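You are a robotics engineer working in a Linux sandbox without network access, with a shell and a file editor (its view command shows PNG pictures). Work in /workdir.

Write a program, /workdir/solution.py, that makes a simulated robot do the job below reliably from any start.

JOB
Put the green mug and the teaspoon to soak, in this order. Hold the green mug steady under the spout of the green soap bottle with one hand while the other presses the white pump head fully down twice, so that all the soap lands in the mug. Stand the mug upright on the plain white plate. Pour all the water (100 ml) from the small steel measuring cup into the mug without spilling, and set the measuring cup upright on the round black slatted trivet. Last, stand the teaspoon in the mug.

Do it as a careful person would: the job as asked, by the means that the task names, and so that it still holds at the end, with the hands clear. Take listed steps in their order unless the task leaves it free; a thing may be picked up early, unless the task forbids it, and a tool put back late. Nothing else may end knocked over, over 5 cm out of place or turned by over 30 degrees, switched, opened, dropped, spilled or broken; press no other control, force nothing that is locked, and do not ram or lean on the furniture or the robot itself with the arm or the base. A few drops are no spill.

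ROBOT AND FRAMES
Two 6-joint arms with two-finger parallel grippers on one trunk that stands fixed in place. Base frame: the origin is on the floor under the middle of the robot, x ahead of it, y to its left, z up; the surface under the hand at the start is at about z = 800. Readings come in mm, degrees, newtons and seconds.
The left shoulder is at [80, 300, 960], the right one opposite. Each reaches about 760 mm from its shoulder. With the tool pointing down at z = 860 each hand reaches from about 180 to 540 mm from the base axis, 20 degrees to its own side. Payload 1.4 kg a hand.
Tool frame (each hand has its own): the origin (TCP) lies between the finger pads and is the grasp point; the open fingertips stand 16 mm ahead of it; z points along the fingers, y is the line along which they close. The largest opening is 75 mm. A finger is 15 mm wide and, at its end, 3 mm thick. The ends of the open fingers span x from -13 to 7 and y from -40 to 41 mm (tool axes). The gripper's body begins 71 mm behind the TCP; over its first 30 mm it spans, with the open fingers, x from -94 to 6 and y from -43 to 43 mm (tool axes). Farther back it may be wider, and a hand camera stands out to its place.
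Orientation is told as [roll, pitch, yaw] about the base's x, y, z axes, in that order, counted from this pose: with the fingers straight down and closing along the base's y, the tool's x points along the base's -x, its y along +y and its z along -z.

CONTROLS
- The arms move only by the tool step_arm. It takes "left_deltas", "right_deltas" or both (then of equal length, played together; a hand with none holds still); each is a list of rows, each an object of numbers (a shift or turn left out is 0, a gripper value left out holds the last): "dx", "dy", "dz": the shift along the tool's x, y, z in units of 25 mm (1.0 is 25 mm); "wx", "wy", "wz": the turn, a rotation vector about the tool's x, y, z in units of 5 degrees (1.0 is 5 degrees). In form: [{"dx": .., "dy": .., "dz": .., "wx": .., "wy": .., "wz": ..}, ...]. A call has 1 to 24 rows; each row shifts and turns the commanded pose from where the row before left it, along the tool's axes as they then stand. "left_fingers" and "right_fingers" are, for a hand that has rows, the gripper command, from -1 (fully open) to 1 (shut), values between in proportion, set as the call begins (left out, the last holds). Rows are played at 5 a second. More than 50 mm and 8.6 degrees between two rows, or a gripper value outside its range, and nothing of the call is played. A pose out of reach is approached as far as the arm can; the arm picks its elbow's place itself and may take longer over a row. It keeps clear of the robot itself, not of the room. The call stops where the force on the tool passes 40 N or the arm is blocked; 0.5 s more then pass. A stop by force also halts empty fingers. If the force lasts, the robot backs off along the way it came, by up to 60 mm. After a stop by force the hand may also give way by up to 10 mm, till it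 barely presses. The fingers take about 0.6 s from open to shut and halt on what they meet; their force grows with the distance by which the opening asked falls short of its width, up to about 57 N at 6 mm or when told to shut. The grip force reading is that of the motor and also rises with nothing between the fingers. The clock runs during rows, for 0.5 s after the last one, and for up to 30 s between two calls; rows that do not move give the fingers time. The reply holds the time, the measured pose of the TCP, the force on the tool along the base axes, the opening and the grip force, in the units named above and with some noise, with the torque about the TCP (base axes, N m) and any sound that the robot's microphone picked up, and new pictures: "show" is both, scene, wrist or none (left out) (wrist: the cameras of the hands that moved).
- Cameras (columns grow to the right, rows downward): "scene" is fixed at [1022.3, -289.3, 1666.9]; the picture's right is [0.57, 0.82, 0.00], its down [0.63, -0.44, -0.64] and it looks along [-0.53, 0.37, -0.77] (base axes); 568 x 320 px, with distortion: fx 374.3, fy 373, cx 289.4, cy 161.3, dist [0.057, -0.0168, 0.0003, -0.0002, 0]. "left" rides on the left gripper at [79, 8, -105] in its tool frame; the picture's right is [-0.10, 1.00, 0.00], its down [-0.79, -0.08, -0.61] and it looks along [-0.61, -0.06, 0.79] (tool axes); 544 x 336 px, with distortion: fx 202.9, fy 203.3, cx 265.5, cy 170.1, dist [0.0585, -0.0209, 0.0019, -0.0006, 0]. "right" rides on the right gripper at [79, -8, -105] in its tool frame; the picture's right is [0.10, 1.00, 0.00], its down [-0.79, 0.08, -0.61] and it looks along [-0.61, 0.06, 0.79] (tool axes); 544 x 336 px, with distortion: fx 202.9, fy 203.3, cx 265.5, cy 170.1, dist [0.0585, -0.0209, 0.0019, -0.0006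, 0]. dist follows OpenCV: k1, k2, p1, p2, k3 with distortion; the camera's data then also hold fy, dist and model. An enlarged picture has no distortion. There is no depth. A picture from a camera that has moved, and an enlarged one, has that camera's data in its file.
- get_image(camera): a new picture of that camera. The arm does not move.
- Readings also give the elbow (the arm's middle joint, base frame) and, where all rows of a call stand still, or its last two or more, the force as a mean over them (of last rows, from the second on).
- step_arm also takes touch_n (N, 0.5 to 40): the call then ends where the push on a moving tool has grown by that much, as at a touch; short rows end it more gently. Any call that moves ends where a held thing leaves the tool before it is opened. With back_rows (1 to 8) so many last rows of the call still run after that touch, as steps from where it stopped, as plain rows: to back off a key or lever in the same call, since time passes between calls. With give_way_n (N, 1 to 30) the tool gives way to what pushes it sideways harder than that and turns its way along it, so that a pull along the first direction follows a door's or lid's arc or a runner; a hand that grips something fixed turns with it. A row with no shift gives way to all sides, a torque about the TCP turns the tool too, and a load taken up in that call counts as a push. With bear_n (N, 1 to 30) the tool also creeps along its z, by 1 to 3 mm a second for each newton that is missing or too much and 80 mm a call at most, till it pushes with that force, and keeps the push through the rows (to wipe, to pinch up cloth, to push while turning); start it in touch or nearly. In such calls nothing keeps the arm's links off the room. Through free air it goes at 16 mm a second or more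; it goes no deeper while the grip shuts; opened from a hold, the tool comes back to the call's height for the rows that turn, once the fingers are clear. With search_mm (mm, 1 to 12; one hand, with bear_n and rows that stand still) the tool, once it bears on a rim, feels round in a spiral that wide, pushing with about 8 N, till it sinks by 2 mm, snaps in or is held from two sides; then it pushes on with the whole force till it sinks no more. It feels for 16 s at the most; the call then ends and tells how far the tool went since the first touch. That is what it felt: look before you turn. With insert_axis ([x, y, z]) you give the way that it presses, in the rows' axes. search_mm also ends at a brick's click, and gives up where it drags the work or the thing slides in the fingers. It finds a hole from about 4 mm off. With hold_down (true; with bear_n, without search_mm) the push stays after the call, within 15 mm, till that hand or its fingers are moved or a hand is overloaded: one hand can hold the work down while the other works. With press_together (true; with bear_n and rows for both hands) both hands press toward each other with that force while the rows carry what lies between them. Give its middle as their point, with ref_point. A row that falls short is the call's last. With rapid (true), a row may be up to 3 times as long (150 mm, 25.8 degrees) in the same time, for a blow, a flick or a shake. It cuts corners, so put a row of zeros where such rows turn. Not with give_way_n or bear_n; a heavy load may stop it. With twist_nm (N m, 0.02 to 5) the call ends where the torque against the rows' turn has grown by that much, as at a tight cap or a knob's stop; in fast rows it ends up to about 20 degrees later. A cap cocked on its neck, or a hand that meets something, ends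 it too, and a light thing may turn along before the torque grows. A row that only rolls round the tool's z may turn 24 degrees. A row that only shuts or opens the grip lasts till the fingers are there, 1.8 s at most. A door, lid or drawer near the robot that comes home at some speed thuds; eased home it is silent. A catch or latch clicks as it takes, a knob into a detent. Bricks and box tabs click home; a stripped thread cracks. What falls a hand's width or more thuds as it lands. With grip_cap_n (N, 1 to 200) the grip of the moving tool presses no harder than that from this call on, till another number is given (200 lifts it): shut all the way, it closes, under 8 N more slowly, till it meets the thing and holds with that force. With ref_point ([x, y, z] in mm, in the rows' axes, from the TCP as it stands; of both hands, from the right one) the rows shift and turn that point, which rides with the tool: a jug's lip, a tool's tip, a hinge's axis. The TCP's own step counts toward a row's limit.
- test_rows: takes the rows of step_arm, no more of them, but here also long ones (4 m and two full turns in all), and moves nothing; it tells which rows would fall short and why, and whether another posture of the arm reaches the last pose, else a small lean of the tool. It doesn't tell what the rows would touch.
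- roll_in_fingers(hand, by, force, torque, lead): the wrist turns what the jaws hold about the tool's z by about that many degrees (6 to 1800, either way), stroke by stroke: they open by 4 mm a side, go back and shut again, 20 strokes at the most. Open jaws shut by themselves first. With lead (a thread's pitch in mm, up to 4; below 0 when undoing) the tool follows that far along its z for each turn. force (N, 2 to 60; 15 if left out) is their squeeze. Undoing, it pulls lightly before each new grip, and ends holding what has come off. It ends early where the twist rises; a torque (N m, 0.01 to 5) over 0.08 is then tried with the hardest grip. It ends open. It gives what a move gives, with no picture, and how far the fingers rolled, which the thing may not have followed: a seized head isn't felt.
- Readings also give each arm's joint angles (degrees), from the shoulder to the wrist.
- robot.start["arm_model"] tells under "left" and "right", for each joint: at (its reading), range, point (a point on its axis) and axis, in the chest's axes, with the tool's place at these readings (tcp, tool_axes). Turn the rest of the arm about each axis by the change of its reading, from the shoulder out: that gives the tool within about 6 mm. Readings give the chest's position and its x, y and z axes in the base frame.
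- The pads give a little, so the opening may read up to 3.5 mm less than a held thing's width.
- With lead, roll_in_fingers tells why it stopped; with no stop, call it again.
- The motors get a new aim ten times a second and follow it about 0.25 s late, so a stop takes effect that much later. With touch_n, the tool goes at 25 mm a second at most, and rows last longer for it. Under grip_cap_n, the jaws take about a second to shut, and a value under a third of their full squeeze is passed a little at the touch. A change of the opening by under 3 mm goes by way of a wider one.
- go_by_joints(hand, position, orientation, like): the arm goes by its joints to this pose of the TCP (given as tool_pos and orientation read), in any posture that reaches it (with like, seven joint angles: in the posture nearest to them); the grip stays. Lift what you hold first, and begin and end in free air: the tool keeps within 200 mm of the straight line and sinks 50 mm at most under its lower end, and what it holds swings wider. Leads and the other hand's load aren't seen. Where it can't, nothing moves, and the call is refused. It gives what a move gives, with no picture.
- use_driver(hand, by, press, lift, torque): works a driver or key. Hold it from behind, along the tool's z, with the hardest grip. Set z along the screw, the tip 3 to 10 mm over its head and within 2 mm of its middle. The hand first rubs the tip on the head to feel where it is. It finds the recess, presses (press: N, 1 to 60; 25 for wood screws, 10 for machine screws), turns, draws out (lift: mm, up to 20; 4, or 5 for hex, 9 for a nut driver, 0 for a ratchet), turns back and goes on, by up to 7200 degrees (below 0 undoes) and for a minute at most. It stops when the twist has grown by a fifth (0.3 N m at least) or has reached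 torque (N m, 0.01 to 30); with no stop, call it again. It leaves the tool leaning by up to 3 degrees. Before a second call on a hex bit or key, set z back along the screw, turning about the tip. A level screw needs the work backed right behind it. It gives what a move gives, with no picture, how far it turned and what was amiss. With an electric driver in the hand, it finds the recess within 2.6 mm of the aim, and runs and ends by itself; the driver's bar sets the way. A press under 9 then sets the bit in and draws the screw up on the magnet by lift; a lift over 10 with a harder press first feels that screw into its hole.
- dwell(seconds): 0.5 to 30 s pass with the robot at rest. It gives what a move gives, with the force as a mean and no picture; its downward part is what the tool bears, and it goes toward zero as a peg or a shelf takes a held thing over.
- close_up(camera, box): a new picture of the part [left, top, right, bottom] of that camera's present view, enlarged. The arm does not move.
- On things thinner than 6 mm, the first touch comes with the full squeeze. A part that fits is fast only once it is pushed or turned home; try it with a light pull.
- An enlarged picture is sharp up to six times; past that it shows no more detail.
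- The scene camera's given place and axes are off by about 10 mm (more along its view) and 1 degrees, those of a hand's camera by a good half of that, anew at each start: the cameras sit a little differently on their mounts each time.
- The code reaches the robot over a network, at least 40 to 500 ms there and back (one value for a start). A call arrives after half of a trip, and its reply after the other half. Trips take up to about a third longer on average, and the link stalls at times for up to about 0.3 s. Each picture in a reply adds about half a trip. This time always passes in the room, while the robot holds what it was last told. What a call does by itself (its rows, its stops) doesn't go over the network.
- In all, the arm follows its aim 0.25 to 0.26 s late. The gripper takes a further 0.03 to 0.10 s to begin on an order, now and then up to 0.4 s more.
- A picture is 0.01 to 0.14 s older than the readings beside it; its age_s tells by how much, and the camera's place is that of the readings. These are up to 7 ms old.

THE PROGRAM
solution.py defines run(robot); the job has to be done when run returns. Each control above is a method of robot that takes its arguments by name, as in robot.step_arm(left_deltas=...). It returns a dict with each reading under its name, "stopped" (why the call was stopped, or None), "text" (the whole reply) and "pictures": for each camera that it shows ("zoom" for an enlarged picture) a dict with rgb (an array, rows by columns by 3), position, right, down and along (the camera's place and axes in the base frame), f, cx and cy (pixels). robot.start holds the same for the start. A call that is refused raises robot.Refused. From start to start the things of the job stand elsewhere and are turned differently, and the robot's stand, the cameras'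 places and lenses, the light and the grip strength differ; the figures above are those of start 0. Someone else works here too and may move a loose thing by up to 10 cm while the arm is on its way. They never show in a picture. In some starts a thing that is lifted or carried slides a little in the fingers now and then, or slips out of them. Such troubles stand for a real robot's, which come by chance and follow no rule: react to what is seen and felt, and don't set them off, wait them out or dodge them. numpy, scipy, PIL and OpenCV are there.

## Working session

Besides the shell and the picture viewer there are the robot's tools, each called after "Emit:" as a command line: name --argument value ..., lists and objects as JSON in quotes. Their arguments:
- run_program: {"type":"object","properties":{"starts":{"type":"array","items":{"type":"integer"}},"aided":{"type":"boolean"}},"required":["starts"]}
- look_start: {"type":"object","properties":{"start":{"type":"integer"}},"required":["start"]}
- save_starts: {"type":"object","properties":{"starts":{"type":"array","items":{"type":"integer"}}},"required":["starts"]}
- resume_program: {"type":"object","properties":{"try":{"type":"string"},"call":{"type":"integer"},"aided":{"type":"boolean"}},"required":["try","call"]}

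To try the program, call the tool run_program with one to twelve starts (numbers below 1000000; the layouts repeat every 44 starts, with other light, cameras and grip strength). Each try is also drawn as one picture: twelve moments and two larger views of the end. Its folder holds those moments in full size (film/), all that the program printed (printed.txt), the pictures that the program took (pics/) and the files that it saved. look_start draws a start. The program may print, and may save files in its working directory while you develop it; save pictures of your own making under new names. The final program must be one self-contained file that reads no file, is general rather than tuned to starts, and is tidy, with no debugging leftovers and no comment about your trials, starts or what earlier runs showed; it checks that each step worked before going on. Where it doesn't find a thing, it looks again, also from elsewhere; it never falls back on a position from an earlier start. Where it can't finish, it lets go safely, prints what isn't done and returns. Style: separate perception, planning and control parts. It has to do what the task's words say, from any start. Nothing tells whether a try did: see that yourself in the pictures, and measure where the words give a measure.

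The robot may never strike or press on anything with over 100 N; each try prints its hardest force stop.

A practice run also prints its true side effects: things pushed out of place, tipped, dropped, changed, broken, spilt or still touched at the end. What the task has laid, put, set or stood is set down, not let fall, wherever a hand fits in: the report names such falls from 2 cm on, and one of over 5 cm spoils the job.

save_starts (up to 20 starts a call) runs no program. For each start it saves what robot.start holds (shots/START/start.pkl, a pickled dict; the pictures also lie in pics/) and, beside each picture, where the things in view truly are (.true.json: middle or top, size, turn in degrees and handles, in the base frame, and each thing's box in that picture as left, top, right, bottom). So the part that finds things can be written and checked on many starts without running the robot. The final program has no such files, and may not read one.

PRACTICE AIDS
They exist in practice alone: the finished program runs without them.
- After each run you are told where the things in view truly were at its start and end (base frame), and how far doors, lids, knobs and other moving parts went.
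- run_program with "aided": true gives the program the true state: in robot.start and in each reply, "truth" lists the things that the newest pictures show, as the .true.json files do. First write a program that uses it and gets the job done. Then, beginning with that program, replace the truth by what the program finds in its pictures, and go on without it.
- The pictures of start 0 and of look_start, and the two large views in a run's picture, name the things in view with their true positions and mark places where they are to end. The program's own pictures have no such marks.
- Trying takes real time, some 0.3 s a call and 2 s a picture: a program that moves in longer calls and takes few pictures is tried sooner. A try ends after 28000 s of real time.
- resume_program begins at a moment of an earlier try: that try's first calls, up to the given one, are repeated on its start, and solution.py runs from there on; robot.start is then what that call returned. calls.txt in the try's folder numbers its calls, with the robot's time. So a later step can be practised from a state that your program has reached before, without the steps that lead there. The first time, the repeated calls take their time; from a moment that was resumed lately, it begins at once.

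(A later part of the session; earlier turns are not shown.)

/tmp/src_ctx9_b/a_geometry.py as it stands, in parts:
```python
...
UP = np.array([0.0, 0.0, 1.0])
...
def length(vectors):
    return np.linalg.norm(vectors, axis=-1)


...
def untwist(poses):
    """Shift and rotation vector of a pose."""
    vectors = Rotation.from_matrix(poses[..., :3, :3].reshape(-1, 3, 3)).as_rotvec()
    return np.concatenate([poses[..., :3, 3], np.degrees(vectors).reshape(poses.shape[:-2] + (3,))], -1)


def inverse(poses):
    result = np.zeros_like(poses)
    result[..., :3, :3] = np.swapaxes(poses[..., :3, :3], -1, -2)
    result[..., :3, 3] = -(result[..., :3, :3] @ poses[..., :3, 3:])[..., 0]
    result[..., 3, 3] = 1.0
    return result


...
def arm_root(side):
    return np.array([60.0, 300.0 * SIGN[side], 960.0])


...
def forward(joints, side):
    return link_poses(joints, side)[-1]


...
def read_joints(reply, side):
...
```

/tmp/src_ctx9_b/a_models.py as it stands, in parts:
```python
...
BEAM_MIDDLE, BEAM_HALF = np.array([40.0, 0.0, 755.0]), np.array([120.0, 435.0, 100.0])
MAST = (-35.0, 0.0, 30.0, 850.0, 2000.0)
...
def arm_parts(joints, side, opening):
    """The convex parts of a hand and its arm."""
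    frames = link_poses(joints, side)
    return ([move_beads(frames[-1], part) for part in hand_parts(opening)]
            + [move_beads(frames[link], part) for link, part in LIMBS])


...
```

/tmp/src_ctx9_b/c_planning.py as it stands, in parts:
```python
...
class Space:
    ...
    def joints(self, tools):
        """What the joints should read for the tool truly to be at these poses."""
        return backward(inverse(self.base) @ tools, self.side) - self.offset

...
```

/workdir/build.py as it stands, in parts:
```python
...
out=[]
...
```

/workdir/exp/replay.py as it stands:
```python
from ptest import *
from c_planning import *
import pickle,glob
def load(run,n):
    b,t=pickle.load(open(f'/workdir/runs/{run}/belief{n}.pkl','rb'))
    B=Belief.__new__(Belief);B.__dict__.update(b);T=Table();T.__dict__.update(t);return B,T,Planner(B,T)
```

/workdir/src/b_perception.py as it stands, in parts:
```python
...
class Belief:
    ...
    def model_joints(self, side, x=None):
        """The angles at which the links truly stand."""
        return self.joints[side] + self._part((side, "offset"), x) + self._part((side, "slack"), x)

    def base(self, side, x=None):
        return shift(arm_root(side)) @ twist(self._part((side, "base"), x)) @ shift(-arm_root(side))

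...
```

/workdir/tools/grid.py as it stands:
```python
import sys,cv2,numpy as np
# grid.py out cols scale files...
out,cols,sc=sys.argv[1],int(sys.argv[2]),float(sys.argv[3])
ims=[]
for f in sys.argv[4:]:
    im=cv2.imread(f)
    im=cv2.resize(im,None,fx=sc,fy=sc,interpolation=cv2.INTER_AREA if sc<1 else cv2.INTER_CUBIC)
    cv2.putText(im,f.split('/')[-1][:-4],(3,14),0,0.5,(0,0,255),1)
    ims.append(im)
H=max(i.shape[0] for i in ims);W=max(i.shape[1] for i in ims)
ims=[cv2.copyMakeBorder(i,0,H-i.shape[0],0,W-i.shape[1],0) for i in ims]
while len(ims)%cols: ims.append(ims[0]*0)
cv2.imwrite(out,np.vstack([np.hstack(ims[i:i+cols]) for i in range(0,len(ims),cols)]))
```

```bash
cd /workdir; grep -n "PICK\|BROUGHT\|TROUBLE\|route" runs/039_start124/log.txt | cut -c1-200 | head -40; grep -n "PICK\|BROUGHT\|TROUBLE\|route" runs/039_start123/log.txt | cut -c1-200 | head -30
```

```text
12:  25.2     route left 1 m26 gaps [38.2 60. ] to [ 39.  -33.7 100.5  68.2  -2.9  -2.9]
14:  28.0     route right 1 m26 gaps [37.4 60. ] to [-39.  -33.7 100.5  68.2   2.9   2.9]
24:  32.4     route left 1 m26 gaps [60.  38.6] to [ 18.2 -17.7  94.1  79.6   0.7   1.6]
27:  52.4     route left 1 m26 gaps [41.4 41.4] to [ -4.8 -19.7  95.3  80.4  -2.1  -4.8]
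30:  56.4     route left 1 m26 gaps [41.2 41.3] to [-35.9 -14.8  92.1  78.7  -1.7  -3.7]
33:  60.3     route left 1 m26 gaps [41.7 60. ] to [ 39.  -33.7 100.5  68.2  -2.9  -2.9]
35:  64.9     route right 1 m26 gaps [60.  38.6] to [-18.2 -17.7  94.1  79.6  -0.7  -1.6]
38:  68.2     route right 1 m26 gaps [44.6 44.8] to [  4.8 -19.7  95.3  80.4   2.1   4.8]
41:  72.1     route right 1 m26 gaps [44.8 44.9] to [ 35.9 -14.8  92.1  78.7   1.7   3.7]
44:  75.8     route right 1 m26 gaps [44.2 60. ] to [-39.  -33.7 100.5  68.2   2.9   2.9]
58:  98.0     route left 1 m26 gaps [60.  33.3] to [-16.8   0.7 131.7  -6.8 -27.5 -18.2]
64: 105.4 PICK mug left 73 [3.8 3.8 3.8] [ 0. -0. -0.]
87: 124.9     route left 2 m26 gaps [35.5 22.9] to [-13.   22.8 102.6  30.9 -55.4 -65.3]
90: 133.1 BROUGHT mug SoapStation () 5 3.0
103: 145.9     route right 1 m26 gaps [60.  24.3] to [30.9 49.8 50.  20.5 24.5  9.7]
151: 206.5     route right 1 m26 gaps [24.6 60. ] to [-39.  -33.7 100.5  68.2   2.9   2.9]
155: 214.9     route left 2 m26 gaps [22.8 36.2] to [-41.7  28.3  89.5  27.4 -51.4 -50.3]
162: 223.3 BROUGHT mug Station ('plate',) 15 0.0
179: 244.8     route left 2 m26 gaps [32.1 27. ] to [-10.9  -5.2 140.9   4.9  34.3  36.5]
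186: 255.9 PICK cup left 4 [0.3 0.4 1.5] [ 0. -0. -0.]
211: 276.7     route left 2 m26 gaps [49.9 24. ] to [-73.3  29.9  76.7  47.4  44.2  58.4]
218: 289.8 TROUBLE the cup is no longer in the fingers
223: 296.9     route left 1 m26 gaps [60. 60.] to [ 39.  -33.7 100.5  68.2  -2.9  -2.9]
228: 303.7     route right 2 m26 gaps [60.  33.2] to [ 15.   13.6 108.3  40.9  -2.2  -3.5]
233: 313.9     route right 2 m26 gaps [34.5 60. ] to [-39.  -33.7 100.5  68.2   2.9   2.9]
237: 324.5     route left 1 m26 gaps [60.  25.9] to [-1.6 43.8 65.3 45.2 13.3 28.2]
242: 329.2 TROUBLE the cup is gone from its place
245: 333.1     route left 1 m26 gaps [60. 60.] to [ 39.  -33.7 100.5  68.2  -2.9  -2.9]
249: 336.5     route left 1 m26 gaps [60. 60.] to [  2.2  17.4 107.5  16.3   3.7   6.1]
254: 343.5     route left 1 m26 gaps [60.  28.4] to [ -7.5  42.9  68.9  20.  -24.9 -20.6]
259: 348.9     route left 2 m26 gaps [29.9 29.9] to [-13.1  36.8  70.1  18.1  -2.5  -1. ]
265: 354.7     route left 1 m26 gaps [28.9 60. ] to [ 39.  -33.7 100.5  68.2  -2.9  -2.9]
267: 360.1     route right 1 m26 gaps [60.  42.5] to [27.6 49.  56.  32.4  5.6  3.5]
276: 366.1     route right 2 m26 gaps [42.3 42.2] to [10.4 30.9 70.6 35.9 23.4 19.1]
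282: 371.8     route right 2 m26 gaps [43.5 33. ] to [ 33.3  52.2  51.2  29.6 -15.1 -14.7]
291: 377.3     route right 1 m26 gaps [33. 60.] to [-39.  -33.7 100.5  68.2   2.9   2.9]
295: 383.0     route left 1 m26 gaps [60.  59.6] to [-24.3  36.6  50.1  48.8  23.8  24.2]
300: 390.9     route left 1 m26 gaps [60. 60.] to [ 39.  -33.7 100.5  68.2  -2.9  -2.9]
302: 396.2     route right 2 m26 gaps [60. 33.] to [-13.   40.9  79.7  41.3  49.3  59.8]
313: 403.8     route right 2 m26 gaps [33. 60.] to [-39.  -33.7 100.5  68.2   2.9   2.9]
14:  27.9     route left 1 m26 gaps [38.4 60. ] to [ 39.  -33.7 100.5  68.2  -2.9  -2.9]
16:  30.7     route right 1 m26 gaps [38.3 60. ] to [-39.  -33.7 100.5  68.2   2.9   2.9]
26:  34.8     route left 1 m26 gaps [60.  38.6] to [ 18.2 -17.7  94.1  79.6   0.7   1.6]
30:  55.1     route left 1 m26 gaps [36.6 36.6] to [ -4.8 -19.7  95.3  80.4  -2.1  -4.8]
34:  60.9     route left 1 m26 gaps [38.9 38.8] to [-35.9 -14.8  92.1  78.7  -1.7  -3.7]
38:  66.8     route left 1 m26 gaps [39.9 60. ] to [ 39.  -33.7 100.5  68.2  -2.9  -2.9]
40:  72.7     route right 1 m26 gaps [60.  38.6] to [-18.2 -17.7  94.1  79.6  -0.7  -1.6]
44:  76.0     route right 1 m26 gaps [36.2 36.3] to [  4.8 -19.7  95.3  80.4   2.1   4.8]
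48:  82.1     route right 1 m26 gaps [34.4 34.2] to [ 35.9 -14.8  92.1  78.7   1.7   3.7]
52:  87.5     route right 1 m26 gaps [34.2 60. ] to [-39.  -33.7 100.5  68.2   2.9   2.9]
65: 101.8     route right 1 m26 gaps [60.  21.7] to [ -4.6  21.8 107.2   2.8  42.1  37.8]
71: 109.3 PICK mug right 2 [21.4 21.4 21.7] [ 0.  0. -0.]
93: 127.9     route right 2 m26 gaps [48.6 50. ] to [ 60.3  10.4 124.6 -14.5 -25.1 -13.7]
95: 135.6 TROUBLE the right arm was stopped: stopped in row 12 (right hand): the held thing left the tool; the commanded pose is now the measured one
98: 137.6     route right 1 m26 gaps [60. 60.] to [-39.  -33.7 100.5  68.2   2.9   2.9]
102: 141.8     route right 1 m26 gaps [60. 60.] to [ 25.1  46.3  59.5  45.3 -16.9 -29.7]
107: 150.9     route right 1 m26 gaps [60. 60.] to [-39.  -33.7 100.5  68.2   2.9   2.9]
109: 157.2     route left 1 m26 gaps [60. 60.] to [-20.9  37.4  86.2   8.8 -10.7  -9.4]
114: 163.0     route left 2 m26 gaps [12.9 39.4] to [ -3.9  29.6  95.2  49.2 -43.  -84.6]
120: 173.2     route left 1 m26 gaps [54.8 46.2] to [ -8.1  43.6  55.3  44.1 -23.6 -27.7]
125: 179.6     route left 1 m26 gaps [46.2 53.4] to [-30.5  44.1  66.7  60.9  -1.5  13.6]
129: 185.2     route left 1 m26 gaps [52.3 60. ] to [ 39.  -33.7 100.5  68.2  -2.9  -2.9]
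133: 191.0     route left 1 m26 gaps [60.  34.7] to [ 10.   44.7  70.3  62.4 -37.5 -89.3]
138: 200.3     route left 1 m26 gaps [33.1 60. ] to [ 39.  -33.7 100.5  68.2  -2.9  -2.9]
140: 206.8     route right 1 m26 gaps [60.  31.9] to [ -0.1  20.6 108.3  21.6  31.4  52.1]
145: 212.1     route right 1 m26 gaps [59.9 50.9] to [ 7.7 47.7 62.5 21.1 18.6 21.4]
151: 217.9     route right 1 m26 gaps [51.5 60. ] to [25.6 53.3 54.  34.6 18.3 28.6]
156: 223.5     route right 1 m26 gaps [60. 60.] to [-9.8 38.3 53.7 35.4  7.6  9.8]
160: 230.2     route right 1 m26 gaps [60. 60.] to [-39.  -33.7 100.5  68.2   2.9   2.9]
164: 235.3     route right 1 m26 gaps [60. 60.] to [ 13.   21.2 109.5   2.   -0.3   3.1]
```

```bash
cd /workdir; sed -n 186,222p runs/039_start124/log.txt | sed -E 's/ +/ /g' | cut -c1-230; echo; sed -n 71,97p runs/039_start123/log.txt | sed -E 's/ +/ /g'| cut -c1-230
```

```text
 255.9 PICK cup left 4 [0.3 0.4 1.5] [ 0. -0. -0.]
 257.0 view 46 left trivet:0.69/1.0/0 jug:0.57/0.5/0 cup:0.67/1.0/0 spoon:?0.28/0.3/0 
 257.0 view 47 scene bottle:0.73/0.9/0 cup:0.82/1.0/0 spoon:0.77/0.9/0 
 257.0 check left {'cup': True} | cup err[-2 -1 0] y0 tilt 0/0
 259.2 step l 4 [391.6 309.3 882.8] w 43.7 F [0.2 0.4 2. ] 
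 260.2 step l 2 [390.8 311.5 882.1] w 43.7 F [-4.5 2.6 -1.4] 
 261.2 step l 2 [392.3 310.7 884.9] w 43.7 F [-1.9 2.8 -1.9] 
 261.2 settled left miss 0.3 W 0.5
 262.2 view 48 left trivet:0.64/1.0/0 jug:?0.50/0.3/1 cup:0.66/1.0/0 
 262.2 view 49 scene bottle:0.73/0.9/0 cup:0.79/0.9/0 spoon:0.84/0.9/0 
 262.2 check left {'cup': True} | cup err[-2 -1 0] y0 tilt 0/0
 265.2 step l 8 [390.9 309.5 842.3] w 43.7 F [-0.1 0.6 2.5] 
 265.2 settled left miss 1.6 W 0.5
 266.3 view 50 left trivet:0.63/1.0/0 cup:0.52/0.7/0 
 266.3 view 51 scene bottle:0.72/0.9/0 cup:0.68/0.8/0 spoon:0.86/0.9/0 
 266.3 check left {'cup': True} | cup err[-2 -1 0] y0 tilt 0/0
 268.1 step l 2 [390.8 309.2 841.1] w 43.7 F [0.8 1.4 2.7] 
 269.1 step l 2 [391.9 308.5 840.8] w 43.7 F [-2.9 2. -1.4] 
 269.1 settled left miss 1.9 W 0.4
 271.3 step l 6 [392.2 308.8 841. ] w 16.6 F [-1.8 0.3 0.4] 
 273.1 step l 6 [391.9 309.1 846.8] w 16.6 F [ 0. -1.4 -3.6] 
 275.7 step l 10 [392.4 309.3 892. ] w 16.6 F [ 0.6 -1.8 -4.3] 
 276.7 view 52 left trivet:0.68/1.0/1 jug:0.57/0.4/1 cup:0.65/0.5/0 spoon:?0.66/0.3/0 
 276.7 view 53 scene bottle:0.72/0.7/0 cup:0.79/0.8/0 spoon:0.81/0.7/0 
 276.7 check left {'cup': True} | cup err[-3 -1 1] y0 tilt 0/0
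 276.7 route left 2 m26 gaps [49.9 24. ] to [-73.3 29.9 76.7 47.4 44.2 58.4]
 281.7 step l 15 [ 361. 233.3 1022.2] w 0.0 F [ 0.6 2.6 -4.7] 
 285.5 step l 16 [337. -61.7 996.5] w 0.0 F [-1.2 8.3 -4.1] 
 286.5 view 54 left bottle:0.67/1.0/0 trivet:?0.65/0.3/2 mug:0.73/0.5/3 jug:0.47/1.0/0 cup:?0.09/0.5/0,?0.52/0.9/9 spoon:0.71/0.9/0 
 286.5 view 55 scene bottle:0.75/0.9/0 plate:0.66/0.8/0 mug:0.78/1.0/2 roll:0.79/0.6/0 cup:F0.12/0.8/0,0.60/1.0/17 
 286.5 check left {'mug': True} | mug err[ 0 -3 0] y-1 tilt 0/0
 289.8 step l 7 [ 285.9 -134.9 976.7] w 0.0 F [-0.9 5. -2.4] 
 289.8 TROUBLE the cup is no longer in the fingers
 289.8 RECOVER 55
 292.6 step l 6 [ 286.9 -133.6 976.1] w 20.0 F [-0.1 -0.5 -0.7] heard: thud, thud
 294.9 step l 8 [ 282.8 -133. 1022.5] w 20.0 F [-1.2 6. -2.9] 
 296.9 step r 6 [ 226.3 -429.3 1128.5] w 20.0 F [1.2 0.2 2.4] 

 109.3 PICK mug right 2 [21.4 21.4 21.7] [ 0. 0. -0.]
 110.4 view 13 right bottle:?0.37/0.4/1 plate:?0.59/0.3/0 mug:0.75/1.0/0 jug:0.61/1.0/1 cup:0.61/0.7/1 spoon:0.49/0.9/1 
 110.4 view 14 scene bottle:0.72/0.8/0 plate:0.87/0.7/0 mug:0.73/0.9/0 cup:0.79/1.0/0 spoon:0.64/0.7/0 
 110.4 check right {'mug': True} | mug err[0 1 0] y0 tilt 0/0
 112.9 step r 4 [ 549.3 -249.6 923. ] w 44.2 F [ 0.7 -0.5 1. ] 
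 112.9 settled right miss 0.9 W 0.3
 114.0 view 15 right bottle:?0.38/0.3/1 plate:?0.57/0.3/1 mug:0.58/1.0/2 jug:0.60/1.0/1 cup:0.61/0.7/0 spoon:0.46/0.9/0 
 114.0 view 16 scene bottle:0.71/0.8/0 plate:0.88/0.7/0 mug:0.77/0.9/0 cup:0.79/1.0/0 spoon:0.63/0.7/0 
 114.0 check right {'mug': True} | mug err[0 1 0] y0 tilt 0/0
 117.0 step r 7 [ 550. -250.4 882.1] w 44.2 F [0.4 0.3 3.4] 
 117.0 settled right miss 0.8 W 0.1
 118.2 view 17 right plate:?0.44/0.3/4 mug:0.64/0.8/0 jug:0.56/0.9/0 cup:0.72/0.7/0 spoon:0.43/0.9/1 
 118.2 view 18 scene bottle:0.70/0.8/0 plate:0.86/0.7/0 mug:0.76/0.9/0 cup:0.79/1.0/0 spoon:0.64/0.7/0 
 118.2 check right {'mug': True} | mug err[0 1 0] y0 tilt 0/0
 120.2 step r 2 [ 548.9 -251.1 881. ] w 44.2 F [ 3.9 -1.1 1.2] 
 120.2 settled right miss 0.7 W -0.0
 122.2 step r 6 [ 547.9 -250.9 879.7] w 13.5 F [-1.3 0.3 1.4] 
 124.6 step r 9 [ 549.1 -250.9 884.3] w 13.5 F [ 0.4 0.1 -5.5] 
 126.8 step r 8 [ 550.7 -251.5 929.8] w 13.5 F [ 0.1 0.7 -6.3] 
 127.9 view 19 right plate:?0.63/0.3/1 mug:0.76/0.7/0 jug:0.58/1.0/2 cup:0.58/0.7/0 spoon:0.48/0.9/0 
 127.9 view 20 scene bottle:0.69/0.6/0 plate:0.85/0.6/0 mug:0.88/0.9/0 cup:0.78/1.0/0 spoon:0.60/0.7/0 
 127.9 check right {'mug': True} | mug err[0 1 1] y0 tilt 0/1
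 127.9 route right 2 m26 gaps [48.6 50. ] to [ 60.3 10.4 124.6 -14.5 -25.1 -13.7]
 135.6 step r 12 [ 518.3 -78.7 1045.9] w 0.0 F [ 0.2 -0.2 0.5] stopped in row 12 (right hand): the held thing left the tool; the commanded pose is now the measured one
 135.6 TROUBLE the right arm was stopped: stopped in row 12 (right hand): the held thing left the tool; the commanded pose is now the measured one
 135.6 RECOVER 20
 137.6 step r 6 [ 517.3 -78.5 1044.9] w 19.9 F [-0.6 0.2 0.4] 
```

```bash
cd /workdir; grep -H "no longer in\|held thing left\|slid in\|not seen in the mug" runs/03[3-9]_*/log.txt | grep TROUBLE | sed -E 's/ +/ /g; s#runs/##; s#/log.txt##' | cut -c1-150
```

```text
033_start4: 581.7 TROUBLE the right arm was stopped: stopped in row 8 (right hand): the held thing left the tool; the commanded pose is now the measur
033_start4: 649.4 TROUBLE the right arm was stopped: stopped in row 8 (right hand): the held thing left the tool; the commanded pose is now the measur
034_start32: 133.3 TROUBLE the right arm was stopped: stopped in row 1 (right hand): the held thing left the tool; the commanded pose is now the measu
034_start35: 687.8 TROUBLE the spoon is no longer in the fingers
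034_start71: 311.8 TROUBLE the right arm was stopped: stopped in row 8 (right hand): the held thing left the tool; the commanded pose is now the measu
034_start79: 452.6 TROUBLE the right arm was stopped: stopped in row 13 (right hand): the held thing left the tool; the commanded pose is now the meas
035_start40: 454.1 TROUBLE the left arm was stopped: stopped in row 10 (left hand): the held thing left the tool; the commanded pose is now the measur
035_start41: 119.7 TROUBLE the right arm was stopped: stopped in row 10 (right hand): the held thing left the tool; the commanded pose is now the meas
035_start43: 175.3 TROUBLE the mug slid in the fingers
035_start43: 653.5 TROUBLE the left arm was stopped: stopped in row 12 (left hand): the held thing left the tool; the commanded pose is now the measur
035_start71: 144.6 TROUBLE the mug slid in the fingers
035_start71: 349.4 TROUBLE the cup slid in the fingers
036_start102: 532.4 TROUBLE the right arm was stopped: stopped in row 8 (right hand): the held thing left the tool; the commanded pose is now the meas
036_start97: 423.3 TROUBLE the right arm was stopped: stopped in row 10 (right hand): the held thing left the tool; the commanded pose is now the meas
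036_start99: 396.0 TROUBLE the right arm was stopped: stopped in row 12 (right hand): the held thing left the tool; the commanded pose is now the meas
037_start108: 308.1 TROUBLE the left arm was stopped: stopped in row 2 (left hand): the held thing left the tool; the commanded pose is now the measur
037_start108: 484.7 TROUBLE the spoon is no longer in the fingers
037_start34: 295.1 TROUBLE the left arm was stopped: stopped in row 12 (left hand): the held thing left the tool; the commanded pose is now the measur
037_start34: 544.6 TROUBLE the right arm was stopped: stopped in row 8 (right hand): the held thing left the tool; the commanded pose is now the measu
037_start71: 126.2 TROUBLE the mug slid in the fingers
038_start100: 342.1 TROUBLE the cup slid in the fingers
038_start100: 387.5 TROUBLE the cup slid in the fingers
038_start113: 387.4 TROUBLE the spoon is no longer in the fingers
038_start115: 434.9 TROUBLE the left arm was stopped: stopped in row 10 (left hand): the held thing left the tool; the commanded pose is now the measu
038_start115: 632.8 TROUBLE the right arm was stopped: stopped in row 1 (right hand): the held thing left the tool; the commanded pose is now the meas
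038_start115: 688.5 TROUBLE the spoon is no longer in the fingers
038_start117: 336.6 TROUBLE the right arm was stopped: stopped in row 8 (right hand): the held thing left the tool; the commanded pose is now the meas
038_start120: 404.9 TROUBLE the left arm was stopped: stopped in row 8 (left hand): the held thing left the tool; the commanded pose is now the measur
038_start120: 678.7 TROUBLE the spoon is no longer in the fingers
038_start63: 183.7 TROUBLE the left arm was stopped: stopped in row 8 (left hand): the held thing left the tool; the commanded pose is now the measure
038_start63: 678.3 TROUBLE the spoon is no longer in the fingers
038_start63: 836.0 TROUBLE the spoon is no longer in the fingers
039_start115: 592.8 TROUBLE the right arm was stopped: stopped in row 8 (right hand): the held thing left the tool; the commanded pose is now the meas
039_start123: 135.6 TROUBLE the right arm was stopped: stopped in row 12 (right hand): the held thing left the tool; the commanded pose is now the mea
039_start124: 289.8 TROUBLE the cup is no longer in the fingers
039_start125: 290.6 TROUBLE the cup is no longer in the fingers
039_start125: 599.1 TROUBLE the right arm was stopped: stopped in row 8 (right hand): the held thing left the tool; the commanded pose is now the meas
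```

```bash
cd /workdir; cd runs/039_start124; ls film; python3 ../../tools/grid.py /workdir/view/a.png 2 0.8 v052.jpg v053.jpg v054.jpg v055.jpg; grep -n "cup" log.txt | grep -n MOVED | head; cat calls.txt | awk 'NR>=1' | sed -n 1,3p; grep -n "27[5-9]\.\|28[0-9]\." calls.txt | head -20
```

```text
00_0s.png
01_33s.png
02_65s.png
03_103s.png
04_133s.png
05_158s.png
06_200s.png
07_239s.png
08_297s.png
09_366s.png
10_435s.png
11_528s.png
1 0.3 s close_up
2 0.3 s close_up
3 0.4 s close_up
182:182 275.7 s step_arm
183:183 276.7 s dwell
184:184 276.8 s get_image
185:185 277.2 s close_up
186:186 281.7 s step_arm
187:187 285.5 s step_arm
188:188 286.5 s dwell
189:189 286.6 s get_image
190:190 287.3 s close_up
191:191 289.8 s step_arm
```

View /workdir/view/a.png

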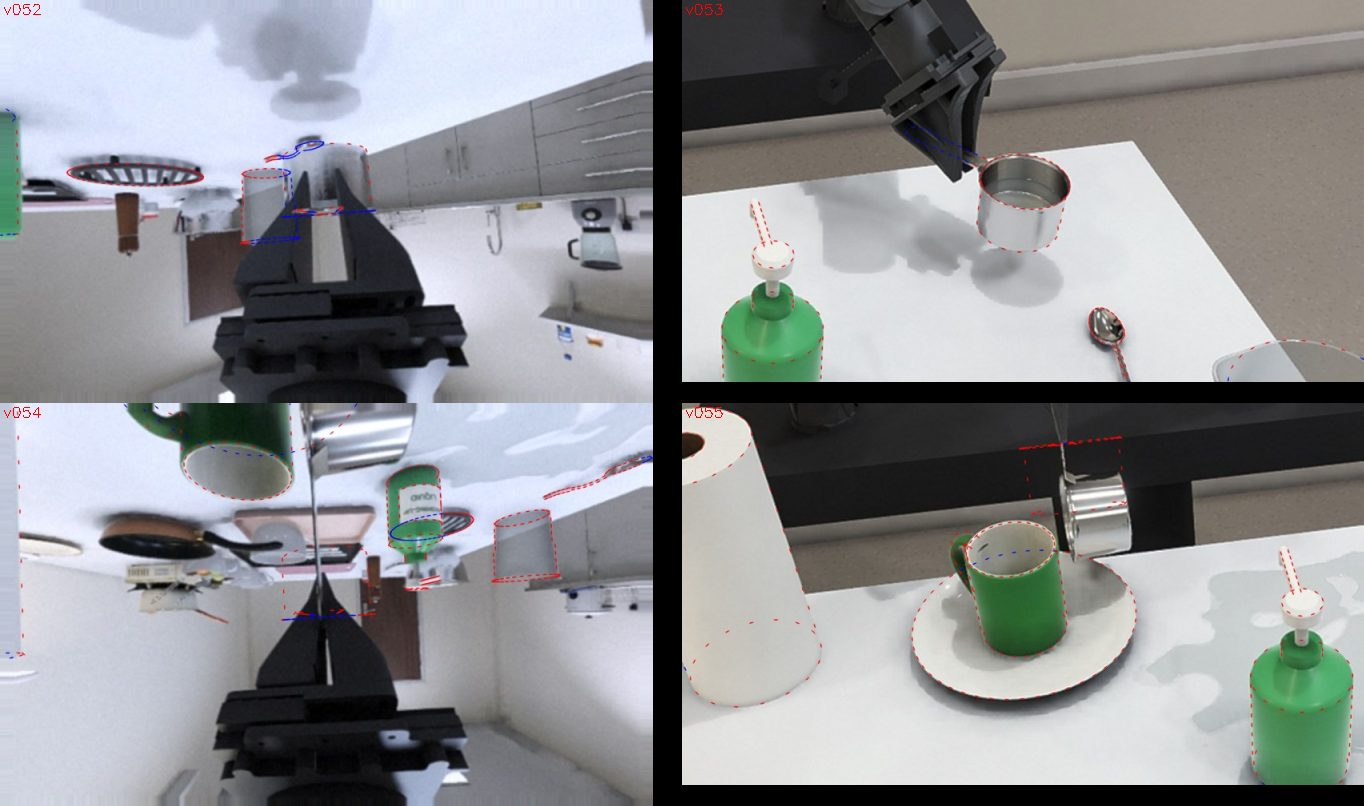

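```bash
cd /workdir/exp; cat > t127.py <<'E'
from replay import *
np.set_printoptions(precision=1,suppress=True,linewidth=200)
B,T,P=load('039_start127',24)
q=B.joints['right'];print(q,B.opening)
parts=arm_parts(q,'right',13.6)
for i,p in enumerate(parts):
    beam=length(np.maximum(np.abs(p[:,:3]-BEAM_MIDDLE)-BEAM_HALF,0))-p[:,3]
    j=beam.argmin();print(i,'beam gap %.1f'%beam[j],p[j], 'minx',p[(p[:,0]-p[:,3]).argmin()])
print(B.base('right')[:3,3],B.model_joints('right')-q)
E
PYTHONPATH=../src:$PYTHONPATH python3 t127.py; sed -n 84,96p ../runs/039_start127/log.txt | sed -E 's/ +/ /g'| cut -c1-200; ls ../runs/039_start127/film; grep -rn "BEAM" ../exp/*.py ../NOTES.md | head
```

```text
[ 34.6 -38.3 147.3  34.7  -9.7 -20.6] {'left': 20.4, 'right': 13.6}
0 beam gap 104.0 [ 248.6 -176.6  913.1    2. ] minx [ 200.2 -172.1  977.3    3. ]
1 beam gap 106.3 [ 243.4 -196.8  924.1    2. ] minx [ 207.5 -208.8  973.6    2. ]
2 beam gap 129.7 [ 212.  -231.8  989.    14. ] minx [ 198.8 -171.5  994.    14. ]
3 beam gap 158.2 [ 218.1 -202.8 1038.2   34. ] minx [ 184.7 -213.9 1084.3   34. ]
4 beam gap 87.1 [ 114.2 -219.5  965.1   23. ] minx [ 114.2 -219.5  965.1   23. ]
5 beam gap 203.7 [ 173.  -217.8 1100.4   42. ] minx [ 141.9 -228.2 1143.3   42. ]
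6 beam gap 266.2 [ -58.2 -381.6 1167.2   46. ] minx [ -58.2 -381.6 1167.2   46. ]
7 beam gap 262.9 [ 125.2 -255.  1153.9   36. ] minx [  31.8 -319.5 1193.    36. ]
8 beam gap 110.1 [  45.9 -309.8 1007.1   42. ] minx [ -38.3 -367.9 1136.6   42. ]
[ 5.3 -1.6 -3. ] [ 0.2  0.1 -0.5  0.7  0.5  2.7]
 159.1 step r 9 [ 251.3 -144.4 918.3] w 13.6 F [-0.3 1.1 -5.4] 
 160.6 view 19 right bottle:?0.75/0.3/0,?0.81/0.3/0 trivet:0.86/0.9/0 plate:0.58/1.0/0 mug:0.71/0.5/0 roll:0.45/0.9/2 jug:?0.57/0.3/3 cup:0.87/0.8/0 
 160.6 view 20 scene bottle:0.74/0.7/0 plate:0.75/0.5/0 mug:0.93/0.8/0 cup:0.84/1.0/0 
 160.6 check right {'mug': True} | mug err[1 1 1] y0 tilt 3/3
 160.6 route right 2 m26 gaps [44.4 22.8] to [ -4.3 10.5 113.3 55.2 34.5 84.7]
 169.3 step r 23 [ 245.4 -187.2 925.8] w 13.6 F [1.3 3.6 0.5] 
 171.0 step r 23 [ 245.4 -187.3 925.8] w 13.6 F [1.6 4.9 0.2] right hand out of reach, approached as far as the arm can: row 4 (row 4: the arm would meet the robot's body; short by 2.0 mm and 3.0 degr
 172.4 view 21 right bottle:?0.80/0.3/0,?0.80/0.3/0 mug:0.77/0.5/0 jug:0.49/0.4/1 cup:0.85/1.0/1 
 172.4 view 22 scene bottle:0.68/1.0/0 trivet:0.95/0.5/0 plate:0.81/0.7/0 mug:0.83/0.3/0 cup:0.83/1.0/0 
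 172.4 check right {'bottle': True} | bottle err[3 0 0] y0 tilt 0/0
 176.5 step r 10 [ 245.5 -187.3 925.9] w 13.6 F [1.4 4.7 0.2] right hand out of reach, approached as far as the arm can: row 4 (row 4: the arm would meet the robot's body; short by 4.0 mm and 3.0 degr
 177.6 step r 7 [ 245.5 -187.3 925.9] w 13.6 F [2.6 4.7 0.1] right hand out of reach, approached as far as the arm can: row 1 (row 1: the arm would meet the robot's body; short by 4.0 mm and 1.0 degre
 177.6 BROUGHT mug SoapStation () 7 2.4
00_0s.png
01_27s.png
02_45s.png
03_68s.png
04_89s.png
05_106s.png
06_137s.png
07_169s.png
08_201s.png
09_224s.png
10_264s.png
11_294s.png
../exp/t127.py:7:    beam=length(np.maximum(np.abs(p[:,:3]-BEAM_MIDDLE)-BEAM_HALF,0))-p[:,3]
```

View /workdir/runs/039_start127/film/08_201s.png

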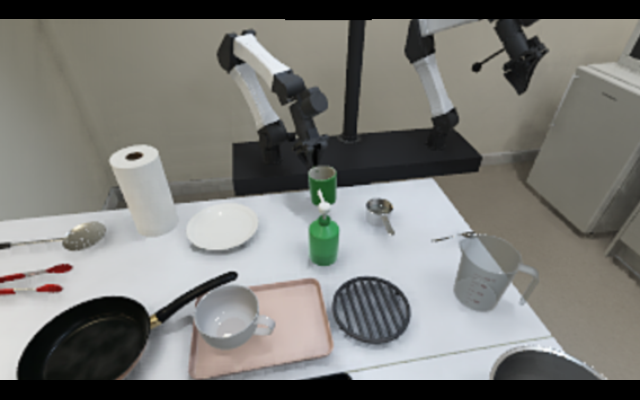

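```bash
cd /workdir; cat build.py; cat > exp/selfprobe.py <<'E'
import re, pickle
def run(robot):
    rng=np.random.default_rng(0);out=[]
    side='left';q0=read_joints(robot.start,side)
    def own(q):
        parts=arm_parts(q,side,13.6);hand=np.concatenate(parts[:5],-2)
        o=np.concatenate([parts[-1],np.broadcast_to(np.r_[arm_root(side)-35*UP,65.0],parts[-1].shape[:-2]+(1,4))],-2)
        g=(length(hand[...,:,None,:3]-o[...,None,:,:3])-hand[...,:,None,3]-o[...,None,:,3]).min((-1,-2))
        allb=np.concatenate(parts[:8],-2)
        beam=(length(np.maximum(np.abs(allb[...,:3]-BEAM_MIDDLE)-BEAM_HALF,0))-allb[...,3]).min(-1)
        mast=(length(allb[...,:2]-MAST[:2])-MAST[2]-allb[...,3]).min(-1)
        return np.minimum(g,np.minimum(beam,mast))
    Q=rng.uniform([-100,-70,60,-85,-80,-110],[60,60,170,85,80,110],(60000,6))
    T=forward(Q,side);ok=(T[:,2,3]>830)&(T[:,0,3]>100)&(T[:,2,2]<0.3);Q=Q[ok];g=own(Q);Q=Q[(g<-5)&(g>-30)][:350]
    for q in Q:
        path=np.linspace(q0,q,25);P=forward(path,side)
        steps=untwist(inverse(P[:-1])@P[1:])/np.repeat([25.,5.],3)
        rows=[dict(zip(("dx","dy","dz","wx","wy","wz"),map(float,s))) for s in steps]
        try: t=robot.test_rows(left_deltas=rows)['text']
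        except robot.Refused as e: t='REFUSED '+str(e)
        out.append((path,t))
    pickle.dump(out,open('probe.pkl','wb'));print(len(out),out[0][1][:600])
E
(cat src/a_geometry.py src/a_models.py | grep -v "dev-only"; cat exp/selfprobe.py) > solution.py
```

```text
import sys,re
parts=['a_geometry','a_models','b_perception','c_planning','d_control','e_job']
dev='dev' in sys.argv
out=[]
for p in parts:
    lines=open(f'/workdir/src/{p}.py').read().split('\n')
    lines=[l for l in lines if not ('# dev-only' in l and (l.startswith('from ') or not dev))]
    out.append('\n'.join(lines).strip('\n'))
text='\n\n\n'.join(out)+'\n'
if dev: text+='\n\n'+open('/workdir/exp/devhooks.py').read()
open('/workdir/solution.py','w').write(text)
compile(text,'solution.py','exec');print(len(text.split('\n')),'lines',('DEV' if dev else 'FINAL'))
```

Emit:
run_program --starts '[0]' --aided true

```text
start 0: the program ran to its end; ended at 81 s after 350 calls; force stops 0; side effects: none; picture: runs/040_start0/film.png
truly, at the start (base frame, mm): mug middle [494.0, 59.0, 847.0], turned 109.0 degrees; soap pump middle [619.0, 50.0, 965.0], slid to -0.0 (shut 0.0, open 13.0); side plate middle [461.0, -190.0, 810.0], turned 28.0 degrees; measuring cup middle [497.0, 198.0, 826.0], turned 165.0 degrees; trivet middle [770.0, 180.0, 809.0], turned 90.0 degrees; teaspoon middle [632.0, 191.0, 807.0], turned -105.0 degrees; kitchen roll middle [420.0, -400.0, 915.0], turned 90.0 degrees; frying pan middle [786.0, -366.0, 840.0], turned 109.0 degrees; soap bottle middle [630.0, 50.0, 866.0], turned 0.0 degrees; plastic cup middle [823.0, -174.0, 841.0], turned 65.0 degrees; small tray middle [817.0, -124.0, 810.0], turned 90.0 degrees; skimmer middle [450.0, -700.0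, 809.0], turned 90.0 degrees; measuring jug middle [830.0, 400.0, 872.0], turned 50.0 degrees
truly, at the end (base frame, mm): mug middle [494.0, 59.0, 847.0], turned 109.0 degrees; soap pump middle [619.0, 50.0, 965.0], slid to -0.0 (shut 0.0, open 13.0); side plate middle [461.0, -190.0, 810.0], turned 28.0 degrees; measuring cup middle [497.0, 198.0, 826.0], turned 165.0 degrees; trivet middle [770.0, 180.0, 809.0], turned 90.0 degrees; teaspoon middle [632.0, 191.0, 807.0], turned -105.0 degrees; kitchen roll middle [420.0, -400.0, 915.0], turned 90.0 degrees; frying pan middle [786.0, -366.0, 840.0], turned 109.0 degrees; soap bottle middle [630.0, 50.0, 866.0], turned 0.0 degrees; plastic cup middle [823.0, -174.0, 841.0], turned 65.0 degrees; small tray middle [817.0, -124.0, 810.0], turned 90.0 degrees; skimmer middle [450.0, -700.0, 809.0], turned 90.0 degrees; measuring jug middle [830.0, 400.0, 872.0], turned 50.0 degrees
truly, parts that move: soap pump slides from 0 (shut) to 13 (open) mm: -0 at the start, -0 to -0 on the way, -0 at the end
350 left hand would fall short: row 24 (row 24: the arm would meet the robot's body; short by 17.0 mm and 5.0 degrees; no clear posture reaches the last pose from here; it does with the tool turned by [5.0, 6.0, 13.0] degrees about the base axes)
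```

```bash
cd /workdir/exp; cat > selfan.py <<'E'
import sys;sys.path.insert(0,'../src')
from a_models import *
import pickle,re
np.set_printoptions(precision=0,suppress=True,linewidth=200)
out=pickle.load(open('../runs/040_start0/probe.pkl','rb'));side='left'
names=['f']*46+['palm']*12+['motor']*3+['stalk']*4+['cam']+['wr']*2+['elb']*2+['fore']*4
def gaps(q):
    parts=arm_parts(q,side,75.);hand=np.concatenate(parts[:5]);allb=np.concatenate(parts[:8])
    root=length(hand[:,:3]-(arm_root(side)-35*UP))-hand[:,3]-65
    up=(length(hand[:,None,:3]-parts[-1][:,:3])-hand[:,None,3]-parts[-1][:,3]).min(1)
    beam=length(np.maximum(np.abs(allb[:,:3]-BEAM_MIDDLE)-BEAM_HALF,0))-allb[:,3]
    mast=length(allb[:,:2]-MAST[:2])-MAST[2]-allb[:,3]
    return {k:(v.min(),names[v.argmin()],allb[v.argmin()]) for k,v in dict(root=root,up=up,beam=beam,mast=mast).items()}
res={}
for path,t in out:
    m=re.search(r"row (\d+): (.*?);",t)
    if not m: g=gaps(path[-1]);k=min(g,key=lambda k:g[k][0]);res.setdefault(('OK',k,g[k][1]),[]).append(g[k][0]);continue
    n=int(m[1]);g=gaps(path[n]);k=min(g,key=lambda k:g[k][0]);res.setdefault((m[2][:40],k,g[k][1]),[]).append(g[k][0])
for k in sorted(res): print(k,len(res[k]),np.percentile(res[k],[0,50,90,100]))
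q=np.array([-34.6,-38.3,147.3,34.7,9.7,20.6]);print(gaps(q))
E
python3 selfan.py
```

```text
('OK', 'beam', 'cam') 5 [-10.  -8.  -5.  -5.]
('OK', 'beam', 'wr') 2 [-24. -20. -17. -17.]
('OK', 'mast', 'cam') 3 [-13.  -8.  -6.  -5.]
('OK', 'mast', 'fore') 2 [-12.  -9.  -6.  -6.]
('OK', 'mast', 'wr') 22 [-29. -18.  -7.  -6.]
('OK', 'root', 'cam') 5 [-17. -10.  -9.  -8.]
('OK', 'root', 'f') 1 [-11. -11. -11. -11.]
('OK', 'root', 'motor') 1 [-5. -5. -5. -5.]
('OK', 'up', 'cam') 3 [-19. -12. -10. -10.]
('the arm would meet the other arm', 'beam', 'cam') 5 [-10.   8.  47.  66.]
('the arm would meet the other arm', 'beam', 'f') 1 [35. 35. 35. 35.]
('the arm would meet the other arm', 'mast', 'elb') 1 [136. 136. 136. 136.]
("the arm would meet the robot's body", 'beam', 'cam') 71 [-23. -11.  -1.   5.]
("the arm would meet the robot's body", 'beam', 'f') 86 [-3. -1.  4.  7.]
("the arm would meet the robot's body", 'beam', 'motor') 2 [-2. -2. -1. -1.]
("the arm would meet the robot's body", 'beam', 'palm') 9 [-14.  -4.   4.   6.]
("the arm would meet the robot's body", 'beam', 'wr') 7 [-25.  -9.   2.   6.]
("the arm would meet the robot's body", 'mast', 'cam') 1 [-21. -21. -21. -21.]
("the arm would meet the robot's body", 'mast', 'elb') 1 [-22. -22. -22. -22.]
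("the arm would meet the robot's body", 'mast', 'fore') 2 [-20. -16. -14. -13.]
("the arm would meet the robot's body", 'mast', 'wr') 2 [-22. -15.  -8.  -7.]
("the arm would meet the robot's body", 'root', 'cam') 41 [-35.  -7.  10.  11.]
("the arm would meet the robot's body", 'root', 'f') 22 [-20.  -4.   7.   9.]
("the arm would meet the robot's body", 'root', 'motor') 1 [6. 6. 6. 6.]
("the arm would meet the robot's body", 'root', 'palm') 3 [-6. -1.  1.  2.]
("the arm would meet the robot's body", 'up', 'cam') 51 [-19.  -8.   6.  11.]
{'root': (np.float64(17.056154256889513), 'cam', array([114., 220., 965.,  23.])), 'up': (np.float64(55.79492962280578), 'cam', array([114., 220., 965.,  23.])), 'beam': (np.float64(87.1194852817381), 'cam', array([114., 220., 965.,  23.])), 'mast': (np.float64(212.48043602608658), 'cam', array([114., 220., 965.,  23.]))}
```

```bash
cd /workdir/exp; python3 - <<'E'
import pickle,glob,sys
sys.path.insert(0,'../src')
from a_models import *
for n in (19,21,22,23,24):
    d=pickle.load(open('../runs/039_start123/track%03d.pkl'%n,'rb'));t=d['truth']['mug'];print(n,d['t'],t['centre'],t.get('tilt'),t['yaw'])
E
sed -n 93,104p ../runs/039_start123/log.txt | sed -E 's/ +/ /g'| cut -c1-160; python3 ../tools/grid.py /workdir/view/a.png 2 0.8 ../runs/039_start123/v020.jpg ../runs/039_start123/v021.jpg;  grep -B3 -A3 "TROUBLE the cup is no longer" ../runs/039_start125/log.txt | sed -E 's/ +/ /g'| cut -c1-160
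```

```text
19 127.9 [582.0, -216.0, 895.0] 1 -132.0
21 150.9 [601.0, -231.0, 831.0] 89 -53.0
22 163.0 [601.0, -231.0, 831.0] 89 -53.0
23 173.2 [601.0, -231.0, 831.0] 89 -53.0
24 179.6 [601.0, -231.0, 831.0] 89 -53.0
 127.9 route right 2 m26 gaps [48.6 50. ] to [ 60.3 10.4 124.6 -14.5 -25.1 -13.7]
 135.6 step r 12 [ 518.3 -78.7 1045.9] w 0.0 F [ 0.2 -0.2 0.5] stopped in row 12 (right hand): the held thing left the tool; the commanded pose is now the measu
 135.6 TROUBLE the right arm was stopped: stopped in row 12 (right hand): the held thing left the tool; the commanded pose is now the measured one
 135.6 RECOVER 20
 137.6 step r 6 [ 517.3 -78.5 1044.9] w 19.9 F [-0.6 0.2 0.4] 
 137.6 route right 1 m26 gaps [60. 60.] to [-39. -33.7 100.5 68.2 2.9 2.9]
 141.8 step r 18 [ 231.2 -430.1 1134.9] w 19.9 F [-1.9 -1.8 -2.3] 
 141.8 find scene mug False 0.17/0.6 
 141.8 look_at [575. -35. 800.]
 141.8 route right 1 m26 gaps [60. 60.] to [ 25.1 46.3 59.5 45.3 -16.9 -29.7]
 149.8 step r 20 [566.5 -94.6 905.5] w 19.9 F [-12.3 -6.1 -2.8] 
 150.9 find right mug False 0.34/1.0 
 286.1 step l 6 [264.6 150.5 839.5] w 16.6 F [-1.4 1.2 1. ] 
 288.0 step l 6 [264.4 151.1 845. ] w 16.6 F [ 0.6 1.3 -4.3] 
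 290.6 step l 10 [271.8 147.7 896. ] w 0.0 F [ 2.1 -1.8 -1.5] 
 290.6 TROUBLE the cup is no longer in the fingers
 290.6 RECOVER 53
 292.7 step l 6 [272.1 146.6 898. ] w 20.0 F [ 1.6 -1.3 -0.1] 
 295.2 step l 8 [265.8 153.2 948.5] w 20.0 F [ 0.4 0.3 -3.1] 
```

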